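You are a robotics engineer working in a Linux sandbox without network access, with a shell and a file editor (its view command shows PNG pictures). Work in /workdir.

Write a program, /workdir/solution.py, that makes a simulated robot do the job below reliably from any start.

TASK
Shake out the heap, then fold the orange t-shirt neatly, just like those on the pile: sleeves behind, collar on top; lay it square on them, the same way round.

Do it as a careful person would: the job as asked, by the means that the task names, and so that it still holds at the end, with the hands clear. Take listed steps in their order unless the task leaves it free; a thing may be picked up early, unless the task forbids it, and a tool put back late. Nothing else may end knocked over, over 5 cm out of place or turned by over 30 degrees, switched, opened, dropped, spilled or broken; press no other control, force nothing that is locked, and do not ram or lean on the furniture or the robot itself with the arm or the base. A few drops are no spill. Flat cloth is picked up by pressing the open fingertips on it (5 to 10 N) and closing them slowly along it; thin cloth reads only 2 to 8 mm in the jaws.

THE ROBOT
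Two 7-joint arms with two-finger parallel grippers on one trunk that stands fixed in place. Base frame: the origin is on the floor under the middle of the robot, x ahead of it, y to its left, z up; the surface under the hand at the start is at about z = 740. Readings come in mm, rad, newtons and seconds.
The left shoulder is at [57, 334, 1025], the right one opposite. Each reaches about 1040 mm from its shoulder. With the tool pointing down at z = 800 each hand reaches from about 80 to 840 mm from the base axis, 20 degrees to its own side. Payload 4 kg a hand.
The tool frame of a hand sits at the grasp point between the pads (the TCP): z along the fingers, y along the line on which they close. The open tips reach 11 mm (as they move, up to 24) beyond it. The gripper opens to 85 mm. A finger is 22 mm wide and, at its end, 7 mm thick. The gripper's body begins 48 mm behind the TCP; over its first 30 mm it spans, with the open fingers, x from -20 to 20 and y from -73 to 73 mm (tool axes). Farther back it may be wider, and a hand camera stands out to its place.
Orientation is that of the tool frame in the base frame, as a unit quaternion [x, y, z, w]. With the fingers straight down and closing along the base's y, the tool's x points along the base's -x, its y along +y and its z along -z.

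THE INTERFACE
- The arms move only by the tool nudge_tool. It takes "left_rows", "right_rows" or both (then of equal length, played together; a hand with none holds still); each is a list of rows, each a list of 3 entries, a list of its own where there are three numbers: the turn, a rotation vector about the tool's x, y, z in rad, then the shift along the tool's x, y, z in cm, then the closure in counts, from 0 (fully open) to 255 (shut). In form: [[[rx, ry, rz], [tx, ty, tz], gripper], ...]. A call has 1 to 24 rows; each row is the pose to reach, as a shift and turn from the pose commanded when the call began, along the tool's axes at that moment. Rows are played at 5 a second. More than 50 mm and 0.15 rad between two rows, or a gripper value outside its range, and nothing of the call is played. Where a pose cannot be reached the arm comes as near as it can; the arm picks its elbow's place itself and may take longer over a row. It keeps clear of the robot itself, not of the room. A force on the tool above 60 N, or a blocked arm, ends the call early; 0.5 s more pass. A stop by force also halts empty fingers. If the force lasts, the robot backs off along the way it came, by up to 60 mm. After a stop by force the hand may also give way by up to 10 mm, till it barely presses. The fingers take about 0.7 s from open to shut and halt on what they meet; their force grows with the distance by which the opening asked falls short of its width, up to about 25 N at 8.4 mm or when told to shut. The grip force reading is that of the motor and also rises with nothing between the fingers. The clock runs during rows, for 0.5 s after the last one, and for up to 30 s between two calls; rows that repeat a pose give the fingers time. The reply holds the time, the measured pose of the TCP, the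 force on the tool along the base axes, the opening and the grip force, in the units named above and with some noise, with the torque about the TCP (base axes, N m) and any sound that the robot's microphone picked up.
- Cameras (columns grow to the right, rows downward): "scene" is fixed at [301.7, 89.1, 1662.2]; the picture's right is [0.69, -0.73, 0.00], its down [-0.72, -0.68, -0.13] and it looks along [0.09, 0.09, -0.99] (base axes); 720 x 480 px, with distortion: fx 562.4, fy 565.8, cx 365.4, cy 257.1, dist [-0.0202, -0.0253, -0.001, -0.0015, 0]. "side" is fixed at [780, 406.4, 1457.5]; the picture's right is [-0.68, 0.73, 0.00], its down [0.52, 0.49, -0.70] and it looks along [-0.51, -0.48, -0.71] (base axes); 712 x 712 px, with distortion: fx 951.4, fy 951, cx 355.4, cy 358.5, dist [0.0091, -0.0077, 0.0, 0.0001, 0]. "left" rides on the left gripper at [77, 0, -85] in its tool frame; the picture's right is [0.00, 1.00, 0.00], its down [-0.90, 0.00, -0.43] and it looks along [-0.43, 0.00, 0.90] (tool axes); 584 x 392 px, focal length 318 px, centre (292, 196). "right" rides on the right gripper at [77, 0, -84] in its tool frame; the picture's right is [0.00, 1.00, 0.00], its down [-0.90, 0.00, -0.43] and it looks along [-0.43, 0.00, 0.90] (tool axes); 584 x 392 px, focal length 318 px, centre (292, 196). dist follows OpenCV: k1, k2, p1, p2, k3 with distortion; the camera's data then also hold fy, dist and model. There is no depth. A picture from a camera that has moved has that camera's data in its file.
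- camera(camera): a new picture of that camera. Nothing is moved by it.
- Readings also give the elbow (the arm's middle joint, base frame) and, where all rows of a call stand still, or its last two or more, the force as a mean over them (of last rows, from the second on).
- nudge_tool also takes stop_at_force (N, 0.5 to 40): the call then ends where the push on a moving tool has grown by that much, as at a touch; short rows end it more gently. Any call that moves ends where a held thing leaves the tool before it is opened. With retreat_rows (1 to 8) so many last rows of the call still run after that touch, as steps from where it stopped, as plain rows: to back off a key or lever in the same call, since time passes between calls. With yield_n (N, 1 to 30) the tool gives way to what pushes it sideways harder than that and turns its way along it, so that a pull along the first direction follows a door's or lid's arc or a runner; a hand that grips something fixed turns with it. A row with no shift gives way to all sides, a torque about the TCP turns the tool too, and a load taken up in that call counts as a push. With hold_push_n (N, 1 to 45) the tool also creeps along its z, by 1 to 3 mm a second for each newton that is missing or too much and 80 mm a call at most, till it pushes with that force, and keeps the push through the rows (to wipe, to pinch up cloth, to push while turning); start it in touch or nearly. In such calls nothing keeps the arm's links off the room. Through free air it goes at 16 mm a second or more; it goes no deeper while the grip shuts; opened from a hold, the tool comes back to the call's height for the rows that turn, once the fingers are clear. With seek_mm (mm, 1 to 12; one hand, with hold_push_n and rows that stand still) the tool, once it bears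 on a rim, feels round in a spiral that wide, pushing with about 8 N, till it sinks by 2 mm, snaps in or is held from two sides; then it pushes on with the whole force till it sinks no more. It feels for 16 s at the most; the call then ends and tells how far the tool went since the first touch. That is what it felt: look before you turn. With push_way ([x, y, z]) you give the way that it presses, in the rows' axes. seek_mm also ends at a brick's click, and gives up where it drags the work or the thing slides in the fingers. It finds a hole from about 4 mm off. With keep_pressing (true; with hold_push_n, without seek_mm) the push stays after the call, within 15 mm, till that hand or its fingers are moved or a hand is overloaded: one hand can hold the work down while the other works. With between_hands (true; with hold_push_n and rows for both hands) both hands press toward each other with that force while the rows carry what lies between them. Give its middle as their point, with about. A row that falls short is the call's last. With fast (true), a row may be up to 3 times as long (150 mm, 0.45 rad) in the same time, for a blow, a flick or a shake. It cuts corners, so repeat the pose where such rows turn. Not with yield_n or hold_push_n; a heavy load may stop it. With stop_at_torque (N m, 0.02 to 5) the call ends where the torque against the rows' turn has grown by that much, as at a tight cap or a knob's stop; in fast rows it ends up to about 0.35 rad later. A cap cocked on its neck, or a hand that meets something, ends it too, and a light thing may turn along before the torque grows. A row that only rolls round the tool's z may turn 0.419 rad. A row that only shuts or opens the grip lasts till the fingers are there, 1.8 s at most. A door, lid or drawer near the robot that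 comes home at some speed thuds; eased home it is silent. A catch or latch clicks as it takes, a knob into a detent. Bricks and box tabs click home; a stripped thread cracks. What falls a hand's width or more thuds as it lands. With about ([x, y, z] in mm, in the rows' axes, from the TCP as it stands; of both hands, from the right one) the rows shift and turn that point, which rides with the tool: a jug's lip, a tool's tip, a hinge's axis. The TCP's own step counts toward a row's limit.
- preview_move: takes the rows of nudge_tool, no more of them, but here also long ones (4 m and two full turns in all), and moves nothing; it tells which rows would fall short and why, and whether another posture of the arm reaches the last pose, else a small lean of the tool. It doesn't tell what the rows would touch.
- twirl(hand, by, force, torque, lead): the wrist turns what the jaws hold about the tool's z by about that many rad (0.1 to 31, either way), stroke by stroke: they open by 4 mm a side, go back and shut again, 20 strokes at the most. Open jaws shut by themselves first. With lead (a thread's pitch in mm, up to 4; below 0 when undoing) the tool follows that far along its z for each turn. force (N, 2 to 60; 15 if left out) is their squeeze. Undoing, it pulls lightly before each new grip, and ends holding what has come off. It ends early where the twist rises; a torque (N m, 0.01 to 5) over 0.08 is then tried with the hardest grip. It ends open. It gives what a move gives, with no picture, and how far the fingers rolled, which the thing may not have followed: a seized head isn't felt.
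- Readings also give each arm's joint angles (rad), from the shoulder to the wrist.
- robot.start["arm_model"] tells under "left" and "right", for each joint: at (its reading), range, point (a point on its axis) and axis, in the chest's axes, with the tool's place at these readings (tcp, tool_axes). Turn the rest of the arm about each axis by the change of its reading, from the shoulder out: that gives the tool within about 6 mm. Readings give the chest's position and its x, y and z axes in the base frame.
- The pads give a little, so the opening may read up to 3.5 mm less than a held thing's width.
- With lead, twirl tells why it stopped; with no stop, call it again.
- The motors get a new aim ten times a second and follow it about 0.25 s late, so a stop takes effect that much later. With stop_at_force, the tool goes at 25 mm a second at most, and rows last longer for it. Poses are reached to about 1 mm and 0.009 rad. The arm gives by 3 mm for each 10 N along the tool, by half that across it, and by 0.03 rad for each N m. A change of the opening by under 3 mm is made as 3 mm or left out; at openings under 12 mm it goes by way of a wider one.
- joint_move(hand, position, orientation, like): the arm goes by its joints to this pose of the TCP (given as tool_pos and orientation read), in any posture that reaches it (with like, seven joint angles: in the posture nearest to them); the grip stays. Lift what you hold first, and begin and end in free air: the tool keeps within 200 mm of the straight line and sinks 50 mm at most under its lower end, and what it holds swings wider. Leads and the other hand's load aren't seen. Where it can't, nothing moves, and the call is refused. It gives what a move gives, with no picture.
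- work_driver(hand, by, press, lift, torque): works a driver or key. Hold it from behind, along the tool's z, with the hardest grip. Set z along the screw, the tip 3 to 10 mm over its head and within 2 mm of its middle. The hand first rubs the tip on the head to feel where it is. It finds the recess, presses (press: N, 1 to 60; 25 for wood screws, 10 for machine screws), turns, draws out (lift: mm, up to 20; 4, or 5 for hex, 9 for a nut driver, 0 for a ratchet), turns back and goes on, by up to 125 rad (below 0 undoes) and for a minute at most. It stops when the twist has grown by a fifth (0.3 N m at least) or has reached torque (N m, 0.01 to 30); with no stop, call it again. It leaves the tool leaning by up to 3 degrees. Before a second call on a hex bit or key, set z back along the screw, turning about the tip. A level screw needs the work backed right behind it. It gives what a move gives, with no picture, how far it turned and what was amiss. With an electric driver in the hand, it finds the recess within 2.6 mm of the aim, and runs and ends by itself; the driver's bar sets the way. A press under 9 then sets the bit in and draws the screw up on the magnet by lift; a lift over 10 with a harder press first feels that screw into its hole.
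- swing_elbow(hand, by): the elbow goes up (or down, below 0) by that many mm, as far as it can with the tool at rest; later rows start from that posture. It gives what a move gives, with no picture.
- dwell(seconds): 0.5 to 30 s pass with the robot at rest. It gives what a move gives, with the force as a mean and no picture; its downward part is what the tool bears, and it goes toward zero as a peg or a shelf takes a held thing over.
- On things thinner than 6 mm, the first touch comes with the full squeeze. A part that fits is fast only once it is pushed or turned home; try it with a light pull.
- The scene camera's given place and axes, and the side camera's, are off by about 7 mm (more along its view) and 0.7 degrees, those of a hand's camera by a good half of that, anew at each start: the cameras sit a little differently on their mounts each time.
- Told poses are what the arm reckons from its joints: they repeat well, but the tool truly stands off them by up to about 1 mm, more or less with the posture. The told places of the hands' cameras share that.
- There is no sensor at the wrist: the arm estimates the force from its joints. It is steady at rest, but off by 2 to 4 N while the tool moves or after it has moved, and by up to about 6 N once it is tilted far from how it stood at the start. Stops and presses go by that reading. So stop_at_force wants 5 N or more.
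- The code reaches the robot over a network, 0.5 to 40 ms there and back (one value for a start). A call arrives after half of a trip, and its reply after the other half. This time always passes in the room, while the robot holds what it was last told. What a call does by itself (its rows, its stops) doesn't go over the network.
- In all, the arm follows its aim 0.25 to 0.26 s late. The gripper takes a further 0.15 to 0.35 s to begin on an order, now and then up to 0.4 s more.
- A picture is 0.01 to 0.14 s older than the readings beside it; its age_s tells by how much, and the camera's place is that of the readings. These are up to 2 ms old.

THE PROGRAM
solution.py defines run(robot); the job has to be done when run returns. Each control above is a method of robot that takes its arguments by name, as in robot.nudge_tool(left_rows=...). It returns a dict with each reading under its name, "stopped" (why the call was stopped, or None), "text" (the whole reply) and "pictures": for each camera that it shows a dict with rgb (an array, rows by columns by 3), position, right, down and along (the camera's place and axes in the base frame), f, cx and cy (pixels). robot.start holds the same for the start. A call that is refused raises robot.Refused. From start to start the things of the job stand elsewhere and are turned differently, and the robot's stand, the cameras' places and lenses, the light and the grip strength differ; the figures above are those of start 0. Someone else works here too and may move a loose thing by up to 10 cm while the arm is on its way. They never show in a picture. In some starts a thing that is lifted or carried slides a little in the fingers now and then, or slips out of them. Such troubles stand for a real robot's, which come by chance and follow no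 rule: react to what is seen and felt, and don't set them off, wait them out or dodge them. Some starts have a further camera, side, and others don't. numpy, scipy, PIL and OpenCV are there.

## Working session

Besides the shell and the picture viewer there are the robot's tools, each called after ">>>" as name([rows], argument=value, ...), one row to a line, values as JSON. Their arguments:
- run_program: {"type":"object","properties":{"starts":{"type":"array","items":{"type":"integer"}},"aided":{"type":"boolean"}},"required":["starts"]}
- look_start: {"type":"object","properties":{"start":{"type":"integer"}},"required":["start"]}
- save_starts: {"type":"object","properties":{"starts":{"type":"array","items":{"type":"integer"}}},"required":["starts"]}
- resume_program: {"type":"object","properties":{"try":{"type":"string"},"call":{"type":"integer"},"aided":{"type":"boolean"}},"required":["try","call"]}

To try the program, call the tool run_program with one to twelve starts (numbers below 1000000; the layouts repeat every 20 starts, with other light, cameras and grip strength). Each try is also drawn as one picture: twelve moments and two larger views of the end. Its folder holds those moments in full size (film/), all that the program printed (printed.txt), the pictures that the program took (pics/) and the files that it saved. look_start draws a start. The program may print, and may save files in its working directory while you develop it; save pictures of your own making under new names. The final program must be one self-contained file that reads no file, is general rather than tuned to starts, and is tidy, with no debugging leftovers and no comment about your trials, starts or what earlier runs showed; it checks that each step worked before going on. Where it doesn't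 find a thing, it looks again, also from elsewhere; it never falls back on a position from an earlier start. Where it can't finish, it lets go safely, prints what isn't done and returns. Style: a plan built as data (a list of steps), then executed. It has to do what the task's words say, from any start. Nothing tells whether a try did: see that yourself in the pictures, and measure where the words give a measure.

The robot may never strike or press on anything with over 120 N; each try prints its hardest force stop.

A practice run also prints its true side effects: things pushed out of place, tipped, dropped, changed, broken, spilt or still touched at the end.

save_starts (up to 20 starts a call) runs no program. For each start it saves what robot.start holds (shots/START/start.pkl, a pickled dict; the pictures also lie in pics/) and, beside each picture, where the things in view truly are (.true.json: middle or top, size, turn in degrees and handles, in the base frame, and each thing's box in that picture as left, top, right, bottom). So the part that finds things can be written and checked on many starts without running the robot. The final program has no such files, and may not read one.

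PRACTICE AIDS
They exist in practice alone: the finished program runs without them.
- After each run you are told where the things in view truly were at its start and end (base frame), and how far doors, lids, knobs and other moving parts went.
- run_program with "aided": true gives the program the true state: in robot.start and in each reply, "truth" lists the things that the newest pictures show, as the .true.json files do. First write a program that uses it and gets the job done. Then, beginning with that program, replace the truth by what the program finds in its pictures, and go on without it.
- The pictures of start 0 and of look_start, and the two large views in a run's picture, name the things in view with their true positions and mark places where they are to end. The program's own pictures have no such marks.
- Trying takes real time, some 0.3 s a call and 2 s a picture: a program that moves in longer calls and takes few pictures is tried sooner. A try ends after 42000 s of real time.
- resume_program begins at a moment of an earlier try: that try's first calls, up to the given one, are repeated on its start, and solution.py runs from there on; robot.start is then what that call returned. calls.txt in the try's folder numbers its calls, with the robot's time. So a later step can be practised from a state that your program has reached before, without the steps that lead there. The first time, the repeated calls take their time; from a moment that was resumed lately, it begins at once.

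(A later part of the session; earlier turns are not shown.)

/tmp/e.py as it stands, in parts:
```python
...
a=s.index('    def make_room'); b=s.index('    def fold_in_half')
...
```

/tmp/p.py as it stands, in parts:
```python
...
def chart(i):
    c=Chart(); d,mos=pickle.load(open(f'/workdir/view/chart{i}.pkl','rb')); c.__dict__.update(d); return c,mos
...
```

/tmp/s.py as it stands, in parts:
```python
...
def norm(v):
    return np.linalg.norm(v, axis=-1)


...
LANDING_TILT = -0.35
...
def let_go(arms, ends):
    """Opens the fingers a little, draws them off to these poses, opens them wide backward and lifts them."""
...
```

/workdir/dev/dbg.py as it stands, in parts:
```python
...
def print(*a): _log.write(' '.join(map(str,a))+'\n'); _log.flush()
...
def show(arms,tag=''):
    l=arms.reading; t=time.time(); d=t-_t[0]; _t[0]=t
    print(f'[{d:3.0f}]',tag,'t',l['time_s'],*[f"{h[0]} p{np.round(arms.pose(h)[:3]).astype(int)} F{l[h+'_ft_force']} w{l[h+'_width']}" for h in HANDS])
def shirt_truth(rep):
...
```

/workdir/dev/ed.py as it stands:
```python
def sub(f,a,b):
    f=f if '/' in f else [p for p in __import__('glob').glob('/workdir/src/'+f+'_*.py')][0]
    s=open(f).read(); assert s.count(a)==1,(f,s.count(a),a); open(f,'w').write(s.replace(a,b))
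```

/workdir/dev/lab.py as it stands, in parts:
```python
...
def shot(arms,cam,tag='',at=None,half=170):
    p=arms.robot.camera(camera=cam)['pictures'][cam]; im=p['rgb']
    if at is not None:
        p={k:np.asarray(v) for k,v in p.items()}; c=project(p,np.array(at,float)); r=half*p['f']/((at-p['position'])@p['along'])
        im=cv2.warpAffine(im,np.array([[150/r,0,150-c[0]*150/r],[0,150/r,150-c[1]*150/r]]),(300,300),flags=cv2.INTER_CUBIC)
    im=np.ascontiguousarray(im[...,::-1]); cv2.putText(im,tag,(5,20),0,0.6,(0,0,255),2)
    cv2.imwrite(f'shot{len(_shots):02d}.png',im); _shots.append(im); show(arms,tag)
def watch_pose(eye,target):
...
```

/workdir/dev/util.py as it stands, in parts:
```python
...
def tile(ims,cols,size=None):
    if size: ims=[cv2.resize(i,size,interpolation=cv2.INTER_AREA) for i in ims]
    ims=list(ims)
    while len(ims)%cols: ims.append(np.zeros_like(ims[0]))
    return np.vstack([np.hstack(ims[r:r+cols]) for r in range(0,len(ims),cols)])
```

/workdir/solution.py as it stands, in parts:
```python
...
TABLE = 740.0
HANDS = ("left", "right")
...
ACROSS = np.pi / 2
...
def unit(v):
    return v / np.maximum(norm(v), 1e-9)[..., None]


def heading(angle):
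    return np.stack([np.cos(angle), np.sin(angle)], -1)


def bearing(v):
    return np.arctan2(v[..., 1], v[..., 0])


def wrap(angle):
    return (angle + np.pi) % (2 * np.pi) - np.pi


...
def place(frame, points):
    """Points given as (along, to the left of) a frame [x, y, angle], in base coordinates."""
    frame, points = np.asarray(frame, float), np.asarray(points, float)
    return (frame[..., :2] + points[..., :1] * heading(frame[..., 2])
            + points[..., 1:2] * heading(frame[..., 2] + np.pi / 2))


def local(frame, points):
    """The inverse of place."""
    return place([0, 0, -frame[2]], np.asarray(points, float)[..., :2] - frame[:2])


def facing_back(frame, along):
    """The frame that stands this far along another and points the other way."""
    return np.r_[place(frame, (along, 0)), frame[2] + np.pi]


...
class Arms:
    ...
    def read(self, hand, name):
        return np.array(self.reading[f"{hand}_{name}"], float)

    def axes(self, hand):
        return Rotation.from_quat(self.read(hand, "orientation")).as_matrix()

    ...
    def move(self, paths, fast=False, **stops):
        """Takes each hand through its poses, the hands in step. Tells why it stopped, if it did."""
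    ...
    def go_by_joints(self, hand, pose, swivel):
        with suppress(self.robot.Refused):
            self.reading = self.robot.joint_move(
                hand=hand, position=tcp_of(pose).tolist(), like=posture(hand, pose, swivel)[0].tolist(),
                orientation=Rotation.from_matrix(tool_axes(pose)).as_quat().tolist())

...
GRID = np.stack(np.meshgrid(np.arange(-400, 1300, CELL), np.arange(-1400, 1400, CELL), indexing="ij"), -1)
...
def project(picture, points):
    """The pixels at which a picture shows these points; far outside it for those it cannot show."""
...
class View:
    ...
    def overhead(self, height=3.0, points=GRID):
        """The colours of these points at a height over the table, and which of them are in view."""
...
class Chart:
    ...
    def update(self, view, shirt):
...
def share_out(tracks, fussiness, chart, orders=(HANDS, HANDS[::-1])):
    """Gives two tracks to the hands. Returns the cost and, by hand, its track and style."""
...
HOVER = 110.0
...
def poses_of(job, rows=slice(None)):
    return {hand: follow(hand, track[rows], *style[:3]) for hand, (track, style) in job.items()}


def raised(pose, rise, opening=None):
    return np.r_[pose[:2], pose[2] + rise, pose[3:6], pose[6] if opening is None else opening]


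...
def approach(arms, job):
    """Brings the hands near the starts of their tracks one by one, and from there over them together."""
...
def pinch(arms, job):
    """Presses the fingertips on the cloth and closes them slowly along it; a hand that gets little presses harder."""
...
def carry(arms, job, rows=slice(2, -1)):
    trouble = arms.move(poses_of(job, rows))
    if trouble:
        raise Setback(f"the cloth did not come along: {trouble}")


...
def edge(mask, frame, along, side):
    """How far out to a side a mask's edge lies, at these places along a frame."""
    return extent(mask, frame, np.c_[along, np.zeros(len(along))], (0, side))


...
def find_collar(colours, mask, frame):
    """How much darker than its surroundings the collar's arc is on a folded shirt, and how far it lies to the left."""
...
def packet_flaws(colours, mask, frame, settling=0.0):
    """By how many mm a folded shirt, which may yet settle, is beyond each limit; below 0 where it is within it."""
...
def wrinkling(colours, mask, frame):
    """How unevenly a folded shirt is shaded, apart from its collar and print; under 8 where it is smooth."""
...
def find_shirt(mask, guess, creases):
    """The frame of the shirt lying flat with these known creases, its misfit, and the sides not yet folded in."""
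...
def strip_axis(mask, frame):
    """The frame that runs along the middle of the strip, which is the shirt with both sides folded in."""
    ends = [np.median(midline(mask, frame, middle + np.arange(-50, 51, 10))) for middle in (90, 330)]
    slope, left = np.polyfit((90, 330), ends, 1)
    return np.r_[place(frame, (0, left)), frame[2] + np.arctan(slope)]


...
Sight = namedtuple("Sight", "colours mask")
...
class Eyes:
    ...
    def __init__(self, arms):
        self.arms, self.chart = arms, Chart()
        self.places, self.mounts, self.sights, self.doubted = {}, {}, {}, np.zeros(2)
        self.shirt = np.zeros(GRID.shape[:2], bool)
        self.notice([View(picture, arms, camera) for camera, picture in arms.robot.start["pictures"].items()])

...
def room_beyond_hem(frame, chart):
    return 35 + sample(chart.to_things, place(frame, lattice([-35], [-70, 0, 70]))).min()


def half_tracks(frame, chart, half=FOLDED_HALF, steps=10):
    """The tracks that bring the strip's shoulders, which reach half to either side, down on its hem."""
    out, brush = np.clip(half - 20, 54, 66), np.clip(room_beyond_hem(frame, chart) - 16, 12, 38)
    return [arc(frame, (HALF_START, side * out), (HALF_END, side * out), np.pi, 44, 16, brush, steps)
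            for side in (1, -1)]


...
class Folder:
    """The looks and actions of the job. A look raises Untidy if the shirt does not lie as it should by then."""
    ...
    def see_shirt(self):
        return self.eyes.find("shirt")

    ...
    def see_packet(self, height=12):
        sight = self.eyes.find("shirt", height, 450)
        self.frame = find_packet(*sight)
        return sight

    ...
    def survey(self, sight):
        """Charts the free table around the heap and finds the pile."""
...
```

```bash
cd /workdir && cat > dev/lab2.py <<'EOF'


import pickle, os
np.set_printoptions(suppress=True, precision=2, linewidth=200)
_shots=[]
def keep(im,tag):
    im=np.ascontiguousarray(np.clip(im,0,255).astype(np.uint8)[...,::-1]); cv2.putText(im,tag,(5,16),0,0.5,(0,0,255),2)
    cv2.imwrite(f'shot{len(_shots):02d}.png',im); _shots.append(im)
def shot(arms,cam,tag='',at=None,half=170):
    p=arms.robot.camera(camera=cam)['pictures'][cam]; im=p['rgb']
    if at is not None:
        p={k:np.asarray(v) for k,v in p.items()}; c=project(p,np.array(at,float)); r=half*p['f']/((at-p['position'])@p['along'])
        im=cv2.warpAffine(im,np.array([[150/r,0,150-c[0]*150/r],[0,150/r,150-c[1]*150/r]]),(300,300),flags=cv2.INTER_CUBIC)
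    keep(im,tag)
def hshot(A,t,hands=HANDS):
    for h in hands: shot(A,h,h[0]+' '+t,A.pose(h)[:3],95)
def packet_shot(F,tag,h=12):
    views=[]; old=F.eyes.picture
    F.eyes.picture=lambda c:(views.append(old(c)),views[-1])[1]
    s=F.see_packet(h); F.eyes.picture=old
    g=np.stack(np.meshgrid(np.arange(150,-150,-1.),np.arange(150,-150,-1.),indexing='ij'),-1)
    w=wrinkling(*s,F.frame); keep(views[-1].overhead(h,place(F.frame,g))[0],tag+' wr %.1f'%w)
    print(tag,'wr',w,np.round(list(packet_flaws(*s,F.frame).values())),'collar',find_collar(*s,F.frame)); return s
def at_strip(robot,name,bearing_guess):
    F=Folder(robot); path=f'/workdir/dev/state_{name}.pkl'
    if os.path.exists(path):
        c,F.pile,F.frame,F.creases,F.eyes.mounts,F.eyes.places,s=pickle.load(open(path,'rb')); F.chart.__dict__.update(c); s=Sight(*s); F.eyes.shirt=s.mask
    else:
        s=F.see_shirt(); F.survey(s); s=F.see_shirt()
        cells=GRID[s.mask]; mid=cells.mean(0); u=np.linalg.svd(cells-mid,full_matrices=False)[2][0]; u*=np.sign(u@heading(bearing_guess))
        F.frame=np.r_[mid+u*((cells-mid)@u).min(),bearing(u)]; al=np.arange(30,361,15.)
        F.creases=[np.c_[al,edge(s.mask,F.frame,al,1)]]; F.frame=find_shirt(s.mask,F.frame,F.creases)[0]
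        pickle.dump((F.chart.__dict__,F.pile,F.frame,F.creases,F.eyes.mounts,F.eyes.places,tuple(s)),open(f'state_{name}.pkl','wb'))
    F.eyes.check_unmoved=lambda *a:None; print('frame',F.frame,'pile',F.pile)
    return F,s
def half_job(F,s):
    axis=strip_axis(s.mask,F.frame)
    tracks=half_tracks(axis,F.chart,np.mean([edge(s.mask,axis,[370],side) for side in (1,-1)]))
    cost,job=share_out(tracks,14,F.chart); print('axis',axis,'cost',cost,'room',room_beyond_hem(axis,F.chart))
    for h,p in poses_of(job).items():
        print(h,job[h][1]); print(np.c_[local(axis,p[:,:2]),p[:,2]-TABLE,wrap(p[:,3]-axis[2]),p[:,4:6]@heading(axis[2]),p[:,4:6]@heading(axis[2]+ACROSS),p[:,6]][[0,1,3,6,9,11,12]])
    return axis,job
def where(A,axis,tag):
    for h in HANDS:
        p=A.pose(h); print(tag,h,local(axis,p[:2]),'z %.1f'%(p[2]-TABLE),'yaw %.2f'%wrap(p[3]-axis[2]),'lean',np.r_[p[4:6]@heading(axis[2]),p[4:6]@heading(axis[2]+ACROSS)],'w',A.read(h,'width'),'f',A.read(h,'ft_force'))
EOF
cat > dev/m1.py <<'EOF'
def run(robot):
    F,s=at_strip(robot,'295',0.6); A=F.arms
    axis,job=half_job(F,s)
    approach(A,job); pinch(A,job); where(A,axis,'pinched'); hshot(A,'pinched')
    carry(A,job,slice(2,7)); where(A,axis,'top'); hshot(A,'top')
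    carry(A,job,slice(7,10)); where(A,axis,'late'); hshot(A,'late')
    carry(A,job,slice(10,-1)); where(A,axis,'down'); hshot(A,'down')
    paths={}
    for hand,end in poses_of(job,-1).items():
        pose=A.pose(hand,end[3]); sinking,wide=end[6]/2*abs(A.axes(hand)[2,1]),max(end[6],58)
        back=np.r_[unit(pose[:2]-end[:2])*(wide-end[6])/2,np.zeros(5)]
        paths[hand]=[raised(pose,sinking+r,end[6]) for r in (1,2,3,3)]+[end]+[raised(end+back,r,wide) for r in (6,10,12,14,HOVER)]
    for tag,sl in (('open',slice(4)),('brushed',slice(4,5)),('wide',slice(5,9)),('up',slice(9,10))):
        A.move({h:p[sl] for h,p in paths.items()}); where(A,axis,tag); hshot(A,tag)
    F.eyes.places['shirt']=facing_back(axis,70)[:2]; packet_shot(F,'end')
EOF
cat > dev/mk2.sh <<'EOF'
#!/bin/sh
cd /workdir; cat src/[a-y]_*.py dev/lab2.py dev/$1.py > solution.py; python -c "import ast;ast.parse(open('solution.py').read())"
EOF
chmod +x dev/mk2.sh; dev/mk2.sh m1; cat dev/shots.py
```

```text
import sys,glob,cv2,numpy as np
sys.path.insert(0,'/workdir/dev'); from util import save,tile
d=glob.glob(f'/workdir/runs/{int(sys.argv[1]):03d}_*')[0]
x0,y0,x1,y1=map(int,sys.argv[2].split(',')) if len(sys.argv)>2 else (92,30,492,300)
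ims=[cv2.imread(f)[y0:y1,x0:x1,::-1] for f in sorted(glob.glob(d+'/shot*.png'))]
save('/workdir/view/a.png',tile(ims,int(sys.argv[3]) if len(sys.argv)>3 else 3))
```

>>> resume_program(try="062_start295", call=122)

```text
start 295: the program crashed; ended at 322 s after 18 calls; force stops 0; side effects: none; picture: runs/063_start295/film.png
truly, at the start (base frame, mm): small orange t-shirt middle [530.0, -412.0, 772.0], its own corners (two of the hem, then the upper outer ends) [[572.0, -479.0, 741.0], [530.0, -419.0, 741.0], [592.0, -321.0, 741.0], [489.0, -497.0, 741.0]], the middle of its top edge [509.0, -327.0, 745.0], 21% lying open; folded teal t-shirt middle [210.0, -686.0, 783.0], turned -146.0 degrees; folded blue t-shirt middle [216.0, -695.0, 762.0], turned -148.0 degrees; linen board middle [217.0, -688.0, 746.0], turned -147.0 degrees; squeezer cone middle [748.0, -315.0, 773.0], turned -142.0 degrees
truly, at the end (base frame, mm): small orange t-shirt middle [437.0, -500.0, 755.0], its own corners (two of the hem, then the upper outer ends) [[499.0, -563.0, 749.0], [460.0, -588.0, 748.0], [405.0, -557.0, 749.0], [478.0, -399.0, 764.0]], the middle of its top edge [504.0, -599.0, 749.0], 25% lying open
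frame [ 486.66 -615.73    1.99] pile [ 208.45 -684.19    5.32]
axis [ 493.57 -612.66    2.01] cost 100.0 room 118.482185
Traceback (most recent call last):
  File "solution.py", line 1672, in run
    axis,job=half_job(F,s)
             ~~~~~~~~^^^^^
  File "solution.py", line 1664, in half_job
    for h,p in poses_of(job).items():
               ~~~~~~~~^^^^^
  File "solution.py", line 590, in poses_of
    return {hand: follow(hand, track[rows], *style[:3]) for hand, (track, style) in job.items()}
                                                                                    ^^^^^^^^^
AttributeError: 'NoneType' object has no attribute 'items'
```

```bash
cd /workdir && cat dev/callof.py; python - <<'EOF'
import glob
for d,lo,hi in (('062_start295',105,135),('061_start265',110,140),('062_start285',105,130),('061_start277',115,140),('062_start297',120,145)):
    pics=sorted([f.split('/')[-1] for f in glob.glob(f'runs/{d}/pics/*.png') if not f.split('/')[-1].startswith('000')])
    cams=[l.split()[0] for l in open(f'runs/{d}/calls.txt') if 'camera' in l]
    print(d,len(pics),len(cams),[(p[:5],c) for p,c in zip(pics,cams) if lo<=int(p[:3])<=hi])
EOF
```

```text
import sys,re
d='/workdir/runs/'+sys.argv[1]; L=open(d+'/log.txt').read().split('\n'); n=int(sys.argv[3]) if len(sys.argv)>3 else 0
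i=[k for k,l in enumerate(L) if l.startswith('== '+sys.argv[2])][n]
t=float([re.search(r' t ([\d.]+)',l).group(1) for l in L[i:] if 'approach t' in l][0])
C=[l.split() for l in open(d+'/calls.txt') if l[0].isdigit()]
print([c for c in C if c[3]=='camera' and float(c[1])<t-0.05][-1])
062_start295 142 142 [('110_r', '88'), ('118_r', '95'), ('121_r', '97'), ('125_l', '101'), ('126_r', '102'), ('134_r', '109')]
061_start265 93 93 [('114_r', '91'), ('126_r', '101'), ('127_r', '102'), ('132_l', '106'), ('133_r', '107')]
062_start285 36 36 [('116_r', '93'), ('118_r', '95'), ('123_l', '99'), ('124_r', '100')]
061_start277 36 36 [('127_r', '100'), ('128_r', '101'), ('134_l', '106'), ('135_r', '107')]
062_start297 36 36 [('130_r', '103'), ('131_r', '104'), ('137_l', '109'), ('138_r', '110')]
```

>>> resume_program(try="062_start295", call=97)

```text
start 295: the program ran to its end; ended at 304 s after 50 calls; force stops 0; side effects: none; picture: runs/064_start295/film.png
truly, at the start (base frame, mm): small orange t-shirt middle [530.0, -412.0, 772.0], its own corners (two of the hem, then the upper outer ends) [[572.0, -479.0, 741.0], [530.0, -419.0, 741.0], [592.0, -321.0, 741.0], [489.0, -497.0, 741.0]], the middle of its top edge [509.0, -327.0, 745.0], 21% lying open; folded teal t-shirt middle [210.0, -686.0, 783.0], turned -146.0 degrees; folded blue t-shirt middle [216.0, -695.0, 762.0], turned -148.0 degrees; linen board middle [217.0, -688.0, 746.0], turned -147.0 degrees; squeezer cone middle [748.0, -315.0, 773.0], turned -142.0 degrees
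truly, at the end (base frame, mm): small orange t-shirt middle [379.0, -528.0, 756.0], its own corners (two of the hem, then the upper outer ends) [[324.0, -596.0, 748.0], [294.0, -559.0, 751.0], [347.0, -526.0, 753.0], [473.0, -561.0, 779.0]], the middle of its top edge [289.0, -601.0, 770.0], 26% lying open; folded teal t-shirt middle [210.0, -686.0, 783.0], turned -146.0 degrees; folded blue t-shirt middle [216.0, -695.0, 762.0], turned -148.0 degrees; linen board middle [217.0, -688.0, 746.0], turned -147.0 degrees
frame [ 300.49 -575.31    0.59] pile [ 210.03 -683.35    5.33]
axis [ 301.97 -577.54    0.59] cost 3.1421886634160985 room 16.606201
left [-3.14 -0.3   0.    0.45]
[[406.    63.5    5.19  -1.57  -0.07  -0.48  44.  ]
 [384.    63.5    6.06  -1.57  -0.07  -0.47   0.  ]
 [326.82  63.5  103.14  -1.57   0.07  -0.48   0.  ]
 [190.5   63.5  174.03  -1.57   0.06  -0.56   0.  ]
 [ 54.18  63.5  113.94  -1.57  -0.11  -0.62   0.  ]
 [ -3.    63.5   24.31  -1.57  -0.25  -0.63   0.  ]
 [-15.    63.5   46.31  -1.57  -0.3   -0.63  22.  ]]
right [-3.14  0.    0.    0.45]
[[406.   -63.5    1.24  -1.57  -0.07   0.    44.  ]
 [384.   -63.5    2.2   -1.57  -0.07   0.     0.  ]
 [326.82 -63.5   98.98  -1.57   0.05  -0.     0.  ]
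 [190.5  -63.5  170.41  -1.57   0.17  -0.     0.  ]
 [ 54.18 -63.5  111.    -1.57   0.3   -0.     0.  ]
 [ -3.   -63.5   21.43  -1.57   0.35  -0.     0.  ]
 [-15.   -63.5   43.28  -1.57   0.35  -0.    22.  ]]
pinched left [385.06  62.84] z 8.1 yaw -1.57 lean [-0.07 -0.47] w 4.8 f [0.7 0.5 4.1]
pinched right [384.51 -63.4 ] z 3.8 yaw -1.57 lean [-0.07 -0.  ] w 5.3 f [-0.4  0.4  5.2]
top left [190.14  64.59] z 168.6 yaw -1.57 lean [ 0.06 -0.55] w 4.5 f [-0.2 -1.3 -0.7]
top right [189.99 -62.77] z 167.0 yaw -1.57 lean [0.18 0.  ] w 2.5 f [-0.6 -0.6  0.1]
late left [53.24 63.27] z 113.8 yaw -1.57 lean [-0.1  -0.62] w 4.5 f [-1.1  0.8  0.3]
late right [ 54.28 -64.72] z 111.1 yaw -1.57 lean [ 0.3 -0. ] w 2.5 f [-1.2 -0.2 -0.9]
down left [-4.09 63.85] z 24.9 yaw -1.57 lean [-0.26 -0.63] w 4.5 f [-1.8 -0.3  1.3]
down right [ -3.44 -63.03] z 21.6 yaw -1.57 lean [0.35 0.01] w 2.5 f [-0.3 -0.4  0.6]
open left [-4.3  64.34] z 30.0 yaw -1.57 lean [-0.26 -0.63] w 22.4 f [-1.8  0.1  1.2]
open right [ -3.7  -62.64] z 28.1 yaw -1.57 lean [0.35 0.01] w 22.4 f [-0.1 -0.7 -0.3]
brushed left [-14.84  63.63] z 46.3 yaw -1.57 lean [-0.3  -0.63] w 22.4 f [-0.5  0.   0.3]
brushed right [-14.95 -63.87] z 43.2 yaw -1.57 lean [ 0.35 -0.  ] w 22.4 f [-0.4 -1.1  0.7]
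wide left [ 2.75 63.46] z 61.1 yaw -1.57 lean [-0.31 -0.64] w 58.5 f [-1.  -0.4 -0.8]
wide right [  3.28 -63.35] z 57.9 yaw -1.57 lean [ 0.35 -0.  ] w 58.5 f [-0.5 -0.5  0. ]
up left [ 2.62 64.29] z 156.5 yaw -1.57 lean [-0.3  -0.63] w 58.5 f [-0.7  1.1  0.1]
up right [  2.46 -62.86] z 153.2 yaw -1.57 lean [ 0.34 -0.  ] w 58.5 f [-0.2 -0.3 -0.1]
end wr 10.682319619990375 [-20. -16. -23. -11. -30. -17.] collar (np.float32(0.039754685), np.float64(-8.0))
```

```bash
cd /workdir && cat > dev/sh2.py <<'EOF'
import sys,glob,cv2,numpy as np
sys.path.insert(0,'/workdir/dev'); from util import tile
ims=[cv2.imread(f) for k in sys.argv[2:] for f in sorted(glob.glob(f'/workdir/runs/{int(k):03d}_*/shot*.png'))]
cv2.imwrite('/workdir/view/a.png',tile(ims,int(sys.argv[1])))
EOF
cp runs/064_start295/state_295.pkl dev/; python dev/sh2.py 6 64
```

```text
(no output)
```

View /workdir/view/a.png

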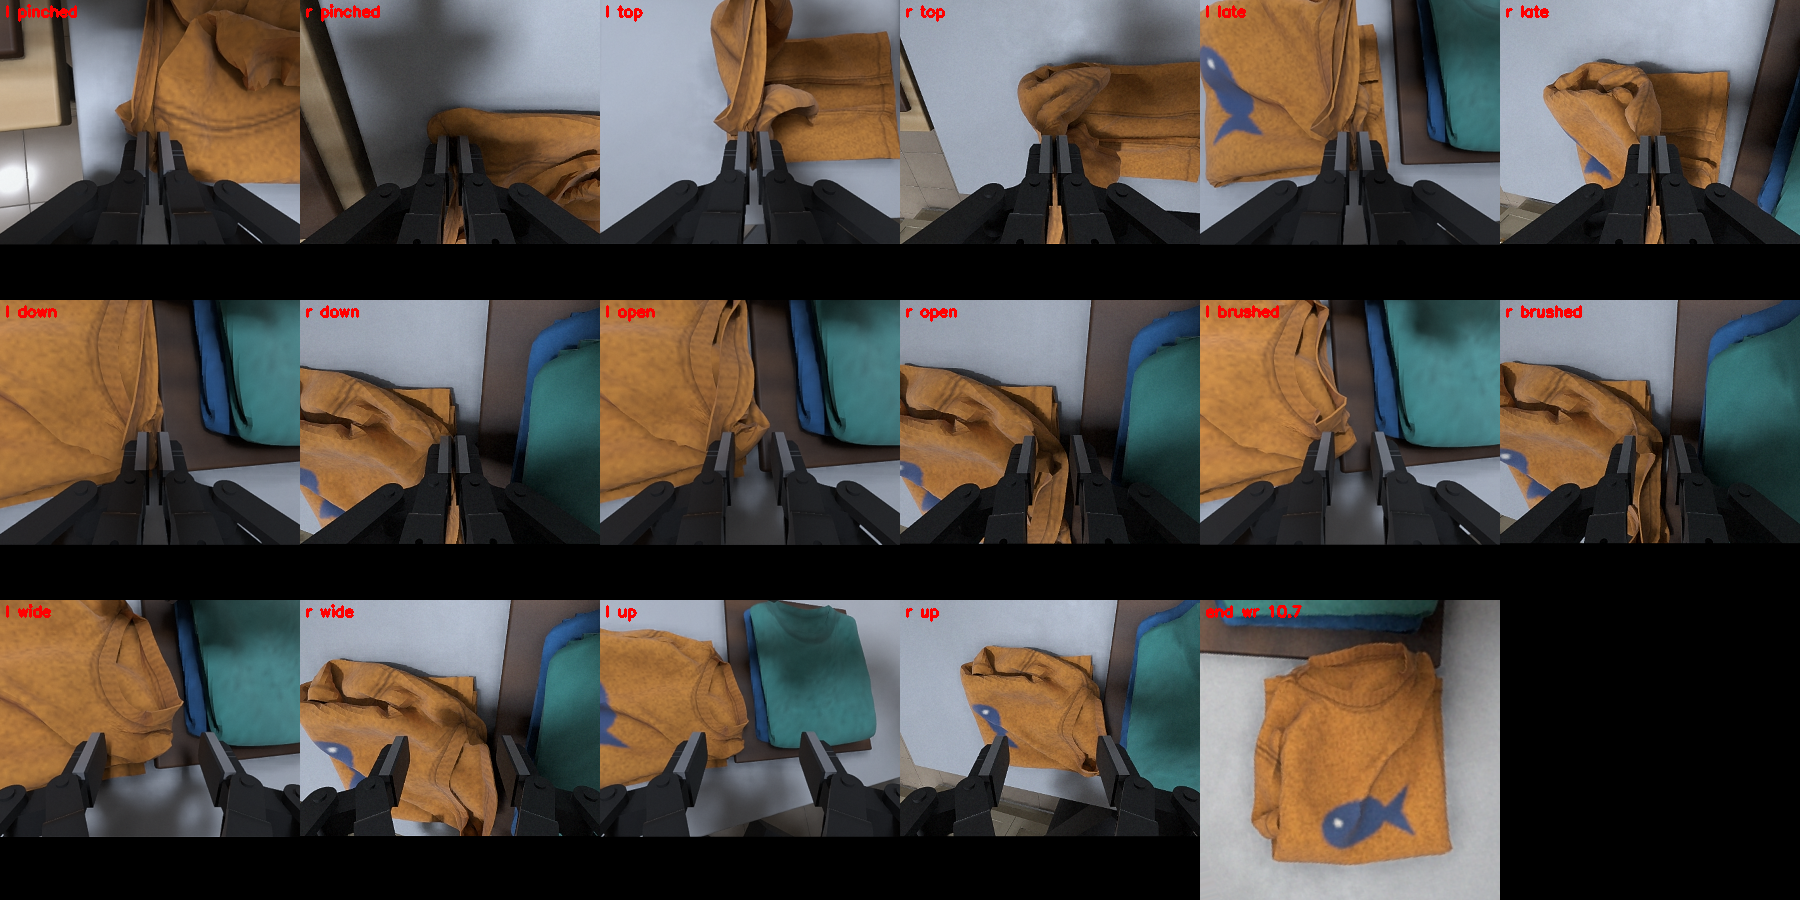

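```bash
cd /workdir && cat >> dev/lab2.py <<'EOF'
def tweak(job,axis,fn):
    P=poses_of(job); al,ac=heading(axis[2]),heading(axis[2]+ACROSS)
    for h,p in P.items():
        q=np.c_[local(axis,p[:,:2]),p[:,2]-10*np.sin(norm(p[:,4:6])),p[:,4:6]@al,p[:,4:6]@ac]
        fn(h,q,np.r_[0,0,job[h][0][2:,6]/LANDING_TILT])
        p[:,:2]=place(axis,q[:,:2]); p[:,4:6]=q[:,3:4]*al+q[:,4:5]*ac; p[:,2]=q[:,2]+10*np.sin(norm(p[:,4:6]))
    globals()['poses_of']=lambda job,rows=slice(None):{h:P[h][rows].copy() for h in job}
def trial(robot,name,b,tag,fn):
    F,s=at_strip(robot,name,b); A=F.arms
    axis,job=half_job(F,s); tweak(job,axis,fn)
    approach(A,job); pinch(A,job); where(A,axis,'pinched')
    carry(A,job); where(A,axis,'down'); let_go(A,poses_of(job,-1))
    F.eyes.places['shirt']=facing_back(axis,70)[:2]; packet_shot(F,name+' '+tag)
EOF
cat > dev/m2.py <<'EOF'
def fn(h,q,t): q[:,4]=q[-2,4]
def run(robot): trial(robot,'295',0.6,'const',fn)
EOF
cat > dev/m3.py <<'EOF'
def fn(h,q,t): q[:,0]+=20*(0.35-q[-2,3])*t
def run(robot): trial(robot,'295',0.6,'slack',fn)
EOF
dev/mk2.sh m2
```

```text
(no output)
```

>>> resume_program(try="062_start295", call=97)

```text
start 295: the program ran to its end; ended at 265 s after 10 calls; force stops 0; side effects: none; picture: runs/065_start295/film.png
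truly, at the start (base frame, mm): small orange t-shirt middle [530.0, -412.0, 772.0], its own corners (two of the hem, then the upper outer ends) [[572.0, -479.0, 741.0], [530.0, -419.0, 741.0], [592.0, -321.0, 741.0], [489.0, -497.0, 741.0]], the middle of its top edge [509.0, -327.0, 745.0], 21% lying open; folded teal t-shirt middle [210.0, -686.0, 783.0], turned -146.0 degrees; folded blue t-shirt middle [216.0, -695.0, 762.0], turned -148.0 degrees; linen board middle [217.0, -688.0, 746.0], turned -147.0 degrees; squeezer cone middle [748.0, -315.0, 773.0], turned -142.0 degrees
truly, at the end (base frame, mm): small orange t-shirt middle [375.0, -527.0, 757.0], its own corners (two of the hem, then the upper outer ends) [[320.0, -597.0, 749.0], [290.0, -560.0, 749.0], [338.0, -517.0, 752.0], [474.0, -553.0, 771.0]], the middle of its top edge [283.0, -604.0, 756.0], 25% lying open; folded teal t-shirt middle [210.0, -687.0, 783.0], turned -146.0 degrees; folded blue t-shirt middle [215.0, -695.0, 762.0], turned -149.0 degrees; linen board middle [217.0, -688.0, 746.0], turned -147.0 degrees
frame [ 300.49 -575.31    0.59] pile [ 210.03 -683.35    5.33]
axis [ 301.97 -577.54    0.59] cost 3.1421886634160985 room 16.606201
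left [-3.14 -0.3   0.    0.45]
[[406.    63.5    5.19  -1.57  -0.07  -0.48  44.  ]
 [384.    63.5    6.06  -1.57  -0.07  -0.47   0.  ]
 [326.82  63.5  103.14  -1.57   0.07  -0.48   0.  ]
 [190.5   63.5  174.03  -1.57   0.06  -0.56   0.  ]
 [ 54.18  63.5  113.94  -1.57  -0.11  -0.62   0.  ]
 [ -3.    63.5   24.31  -1.57  -0.25  -0.63   0.  ]
 [-15.    63.5   46.31  -1.57  -0.3   -0.63  22.  ]]
right [-3.14  0.    0.    0.45]
[[406.   -63.5    1.24  -1.57  -0.07   0.    44.  ]
 [384.   -63.5    2.2   -1.57  -0.07   0.     0.  ]
 [326.82 -63.5   98.98  -1.57   0.05  -0.     0.  ]
 [190.5  -63.5  170.41  -1.57   0.17  -0.     0.  ]
 [ 54.18 -63.5  111.    -1.57   0.3   -0.     0.  ]
 [ -3.   -63.5   21.43  -1.57   0.35  -0.     0.  ]
 [-15.   -63.5   43.28  -1.57   0.35  -0.    22.  ]]
pinched left [385.37  62.69] z 9.5 yaw -1.57 lean [-0.06 -0.64] w 5.3 f [ 0.1 -0.3  4.8]
pinched right [385.12 -63.99] z 4.0 yaw -1.57 lean [-0.06  0.  ] w 4.8 f [1.  0.1 5.5]
down left [-4.14 64.28] z 24.0 yaw -1.57 lean [-0.26 -0.63] w 4.8 f [-0.7 -0.3  1.5]
down right [ -4.2  -62.78] z 20.4 yaw -1.57 lean [0.34 0.  ] w 2.8 f [-1.   0.5  3.2]
295 const wr 6.923062562991199 [-16. -32. -11. -12. -30. -15.] collar (np.float32(0.048040744), np.float64(-10.0))
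```

```bash
cd /workdir && dev/mk2.sh m3
```

```text
(no output)
```

>>> resume_program(try="062_start295", call=97)

```text
start 295: the program ran to its end; ended at 266 s after 10 calls; force stops 0; side effects: none; picture: runs/066_start295/film.png
truly, at the start (base frame, mm): small orange t-shirt middle [530.0, -412.0, 772.0], its own corners (two of the hem, then the upper outer ends) [[572.0, -479.0, 741.0], [530.0, -419.0, 741.0], [592.0, -321.0, 741.0], [489.0, -497.0, 741.0]], the middle of its top edge [509.0, -327.0, 745.0], 21% lying open; folded teal t-shirt middle [210.0, -686.0, 783.0], turned -146.0 degrees; folded blue t-shirt middle [216.0, -695.0, 762.0], turned -148.0 degrees; linen board middle [217.0, -688.0, 746.0], turned -147.0 degrees; squeezer cone middle [748.0, -315.0, 773.0], turned -142.0 degrees
truly, at the end (base frame, mm): small orange t-shirt middle [385.0, -527.0, 757.0], its own corners (two of the hem, then the upper outer ends) [[319.0, -592.0, 748.0], [298.0, -557.0, 749.0], [339.0, -473.0, 751.0], [475.0, -560.0, 766.0]], the middle of its top edge [292.0, -597.0, 763.0], 24% lying open; folded teal t-shirt middle [210.0, -686.0, 783.0], turned -146.0 degrees; folded blue t-shirt middle [215.0, -695.0, 762.0], turned -149.0 degrees; linen board middle [217.0, -688.0, 746.0], turned -147.0 degrees
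frame [ 300.49 -575.31    0.59] pile [ 210.03 -683.35    5.33]
axis [ 301.97 -577.54    0.59] cost 3.1421886634160985 room 16.606201
left [-3.14 -0.3   0.    0.45]
[[406.    63.5    5.19  -1.57  -0.07  -0.48  44.  ]
 [384.    63.5    6.06  -1.57  -0.07  -0.47   0.  ]
 [326.82  63.5  103.14  -1.57   0.07  -0.48   0.  ]
 [190.5   63.5  174.03  -1.57   0.06  -0.56   0.  ]
 [ 54.18  63.5  113.94  -1.57  -0.11  -0.62   0.  ]
 [ -3.    63.5   24.31  -1.57  -0.25  -0.63   0.  ]
 [-15.    63.5   46.31  -1.57  -0.3   -0.63  22.  ]]
right [-3.14  0.    0.    0.45]
[[406.   -63.5    1.24  -1.57  -0.07   0.    44.  ]
 [384.   -63.5    2.2   -1.57  -0.07   0.     0.  ]
 [326.82 -63.5   98.98  -1.57   0.05  -0.     0.  ]
 [190.5  -63.5  170.41  -1.57   0.17  -0.     0.  ]
 [ 54.18 -63.5  111.    -1.57   0.3   -0.     0.  ]
 [ -3.   -63.5   21.43  -1.57   0.35  -0.     0.  ]
 [-15.   -63.5   43.28  -1.57   0.35  -0.    22.  ]]
pinched left [384.59  62.88] z 7.7 yaw -1.57 lean [-0.07 -0.47] w 4.8 f [0.7 0.7 5. ]
pinched right [384.46 -64.11] z 4.0 yaw -1.57 lean [-0.07 -0.01] w 3.9 f [ 1.3 -0.1  4.7]
down left [ 8.04 64.75] z 19.3 yaw -1.57 lean [-0.25 -0.63] w 4.8 f [-2.2 -0.4  2.5]
down right [ -3.54 -62.69] z 19.6 yaw -1.57 lean [0.35 0.01] w 3.6 f [-0.6 -0.4  0.8]
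295 slack wr 7.884549435343509 [ -9. -33.  -7. -10. -30. -25.] collar (np.float32(0.04915056), np.float64(0.0))
```

```bash
cd /workdir && python dev/sh2.py 6 65 66
```

```text
(no output)
```

View /workdir/view/a.png

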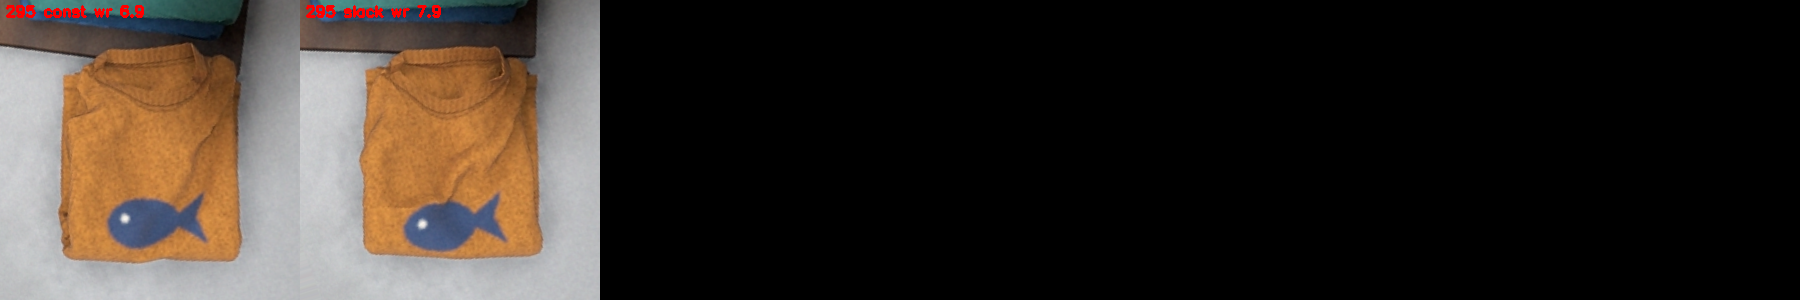

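```bash
cd /workdir && cat > dev/m4.py <<'EOF'
def fn(h,q,t):
    q[:,4]=q[-2,4]; q[:,0]+=16*(0.35-q[-2,3])*t
def run(robot): trial(robot,'295',0.6,'both',fn)
EOF
dev/mk2.sh m4
```

```text
(no output)
```

>>> resume_program(try="062_start295", call=97)

```text
start 295: the program ran to its end; ended at 267 s after 11 calls; force stops 0; side effects: none; picture: runs/067_start295/film.png
truly, at the start (base frame, mm): small orange t-shirt middle [530.0, -412.0, 772.0], its own corners (two of the hem, then the upper outer ends) [[572.0, -479.0, 741.0], [530.0, -419.0, 741.0], [592.0, -321.0, 741.0], [489.0, -497.0, 741.0]], the middle of its top edge [509.0, -327.0, 745.0], 21% lying open; folded teal t-shirt middle [210.0, -686.0, 783.0], turned -146.0 degrees; folded blue t-shirt middle [216.0, -695.0, 762.0], turned -148.0 degrees; linen board middle [217.0, -688.0, 746.0], turned -147.0 degrees; squeezer cone middle [748.0, -315.0, 773.0], turned -142.0 degrees
truly, at the end (base frame, mm): small orange t-shirt middle [381.0, -529.0, 756.0], its own corners (two of the hem, then the upper outer ends) [[315.0, -596.0, 749.0], [287.0, -557.0, 750.0], [344.0, -494.0, 748.0], [466.0, -569.0, 758.0]], the middle of its top edge [293.0, -602.0, 754.0], 25% lying open; folded teal t-shirt middle [208.0, -687.0, 783.0], turned -146.0 degrees; folded blue t-shirt middle [214.0, -696.0, 762.0], turned -149.0 degrees; linen board middle [217.0, -688.0, 746.0], turned -147.0 degrees
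frame [ 300.49 -575.31    0.59] pile [ 210.03 -683.35    5.33]
axis [ 301.97 -577.54    0.59] cost 3.1421886634160985 room 16.606201
left [-3.14 -0.3   0.    0.45]
[[406.    63.5    5.19  -1.57  -0.07  -0.48  44.  ]
 [384.    63.5    6.06  -1.57  -0.07  -0.47   0.  ]
 [326.82  63.5  103.14  -1.57   0.07  -0.48   0.  ]
 [190.5   63.5  174.03  -1.57   0.06  -0.56   0.  ]
 [ 54.18  63.5  113.94  -1.57  -0.11  -0.62   0.  ]
 [ -3.    63.5   24.31  -1.57  -0.25  -0.63   0.  ]
 [-15.    63.5   46.31  -1.57  -0.3   -0.63  22.  ]]
right [-3.14  0.    0.    0.45]
[[406.   -63.5    1.24  -1.57  -0.07   0.    44.  ]
 [384.   -63.5    2.2   -1.57  -0.07   0.     0.  ]
 [326.82 -63.5   98.98  -1.57   0.05  -0.     0.  ]
 [190.5  -63.5  170.41  -1.57   0.17  -0.     0.  ]
 [ 54.18 -63.5  111.    -1.57   0.3   -0.     0.  ]
 [ -3.   -63.5   21.43  -1.57   0.35  -0.     0.  ]
 [-15.   -63.5   43.28  -1.57   0.35  -0.    22.  ]]
pinched left [383.91  63.23] z 9.3 yaw -1.57 lean [-0.07 -0.64] w 4.8 f [-0.5 -0.2  2.8]
pinched right [384.1 -64.3] z 3.7 yaw -1.57 lean [-0.07  0.  ] w 3.1 f [1.3 0.1 5. ]
down left [ 5.82 63.03] z 23.4 yaw -1.56 lean [-0.25 -0.63] w 4.8 f [-2.8 -0.1  0.1]
down right [ -3.07 -64.39] z 19.8 yaw -1.56 lean [ 0.35 -0.  ] w 2.8 f [1.4 0.8 5.6]
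295 both wr 6.126588713859026 [-14. -27. -15. -10. -33. -19.] collar (np.float32(0.05391475), np.float64(6.0))
```

```bash
cd /workdir && sed -i "s/'295',0.6/'265',None/" dev/m4.py && python - <<'EOF'
exec(open('dev/ed.py').read())
sub('/workdir/dev/lab2.py',"u*=np.sign(u@heading(bearing_guess))","u*=np.sign(u@(mid-F.pile[:2]))")
EOF
dev/mk2.sh m4
```

```text
(no output)
```

>>> resume_program(try="061_start265", call=102)

```text
start 265: the program ran to its end; ended at 317 s after 29 calls; force stops 0; side effects: none; picture: runs/068_start265/film.png
truly, at the start (base frame, mm): small orange t-shirt middle [390.0, -582.0, 772.0], its own corners (two of the hem, then the upper outer ends) [[459.0, -622.0, 741.0], [394.0, -589.0, 741.0], [403.0, -473.0, 741.0], [394.0, -677.0, 741.0]], the middle of its top edge [333.0, -517.0, 745.0], 20% lying open; squeezer cone middle [641.0, -393.0, 773.0], turned -140.0 degrees; pip ring middle [697.0, -460.0, 759.0], turned -140.0 degrees
truly, at the end (base frame, mm): small orange t-shirt middle [221.0, -570.0, 754.0], its own corners (two of the hem, then the upper outer ends) [[169.0, -618.0, 751.0], [162.0, -589.0, 748.0], [155.0, -556.0, 753.0], [245.0, -617.0, 755.0]], the middle of its top edge [130.0, -645.0, 742.0], 26% lying open; folded teal t-shirt middle [117.0, -829.0, 783.0], turned -120.0 degrees; folded blue t-shirt middle [129.0, -829.0, 762.0], turned -122.0 degrees; linen board middle [123.0, -827.0, 746.0], turned -121.0 degrees
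frame [ 153.25 -608.07    0.58] pile [ 114.61 -827.65    5.79]
axis [ 153.52 -608.48    0.58] cost 2.786554506056761 room 60.587597
left [-3.14 -0.3   0.    0.45]
[[406.    66.     3.37  -1.57  -0.07  -0.28  44.  ]
 [384.    66.     4.37  -1.57  -0.07  -0.28   0.  ]
 [326.82  66.   101.76  -1.57  -0.04  -0.33   0.  ]
 [190.5   66.   173.34  -1.57  -0.23  -0.43   0.  ]
 [ 54.18  66.   114.37  -1.57  -0.56  -0.39   0.  ]
 [ -3.    66.    25.5   -1.57  -0.76  -0.38   0.  ]
 [-41.    66.    48.14  -1.57  -0.89  -0.4   22.  ]]
right [-3.14 -0.3   0.    0.45]
[[406.   -66.     3.57  -1.57  -0.07   0.3   44.  ]
 [384.   -66.     4.53  -1.57  -0.07   0.3    0.  ]
 [326.82 -66.   101.46  -1.57   0.05   0.3    0.  ]
 [190.5  -66.   171.47  -1.57   0.21   0.19   0.  ]
 [ 54.18 -66.   111.72  -1.57   0.29   0.23   0.  ]
 [ -3.   -66.    22.45  -1.57   0.35   0.3    0.  ]
 [-41.   -66.    44.3   -1.57   0.35   0.3   22.  ]]
pinched left [384.54  64.27] z 8.0 yaw -1.57 lean [-0.06 -0.38] w 5.3 f [ 2.  -0.7  6.8]
pinched right [383.89 -66.57] z 6.4 yaw -1.57 lean [-0.08  0.3 ] w 4.6 f [-0.9 -1.6  9.6]
down left [13.57 69.37] z 20.4 yaw -1.57 lean [-0.77 -0.38] w 4.9 f [ 1.8 -1.5  1.1]
down right [ -3.05 -63.6 ] z 17.6 yaw -1.58 lean [0.35 0.3 ] w 4.2 f [-0.1  0.4  3.5]
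265 both wr 7.678079147904885 [-18. -40.  -4. -12. -33. -17.] collar (np.float32(0.040144276), np.float64(8.0))
```

```bash
cd /workdir && cp runs/068_*/state_*.pkl dev/; python dev/sh2.py 4 65 66 67 68
```

```text
(no output)
```

View /workdir/view/a.png

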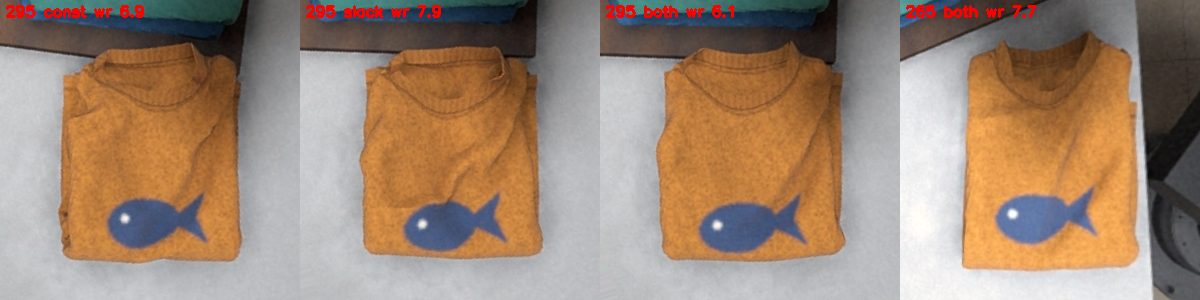

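```bash
cd /workdir && stat -c '%y %n' runs/060_*/film.png runs/061_*/film.png runs/062_*/film.png | sort | cut -c12-19,36-; stat -c '%y %n' runs/061_*/solution.py runs/062_*/solution.py | sort | cut -c12-19,36- | sed -n '1p;13p'
```

```text
00:00:00 runs/060_start255/film.png
00:00:00 runs/061_start261/film.png
00:00:00 runs/061_start262/film.png
00:00:00 runs/061_start265/film.png
00:00:00 runs/061_start266/film.png
00:00:00 runs/061_start268/film.png
00:00:00 runs/061_start269/film.png
00:00:00 runs/061_start270/film.png
00:00:00 runs/061_start274/film.png
00:00:00 runs/061_start275/film.png
00:00:00 runs/061_start277/film.png
00:00:00 runs/061_start278/film.png
00:00:00 runs/061_start279/film.png
00:00:00 runs/062_start280/film.png
00:00:00 runs/062_start282/film.png
00:00:00 runs/062_start283/film.png
00:00:00 runs/062_start284/film.png
00:00:00 runs/062_start285/film.png
00:00:00 runs/062_start287/film.png
00:00:00 runs/062_start291/film.png
00:00:00 runs/062_start292/film.png
00:00:00 runs/062_start293/film.png
00:00:00 runs/062_start295/film.png
00:00:00 runs/062_start296/film.png
00:00:00 runs/062_start297/film.png
02:14:11 runs/061_start275/solution.py
05:36:31 runs/062_start293/solution.py
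```

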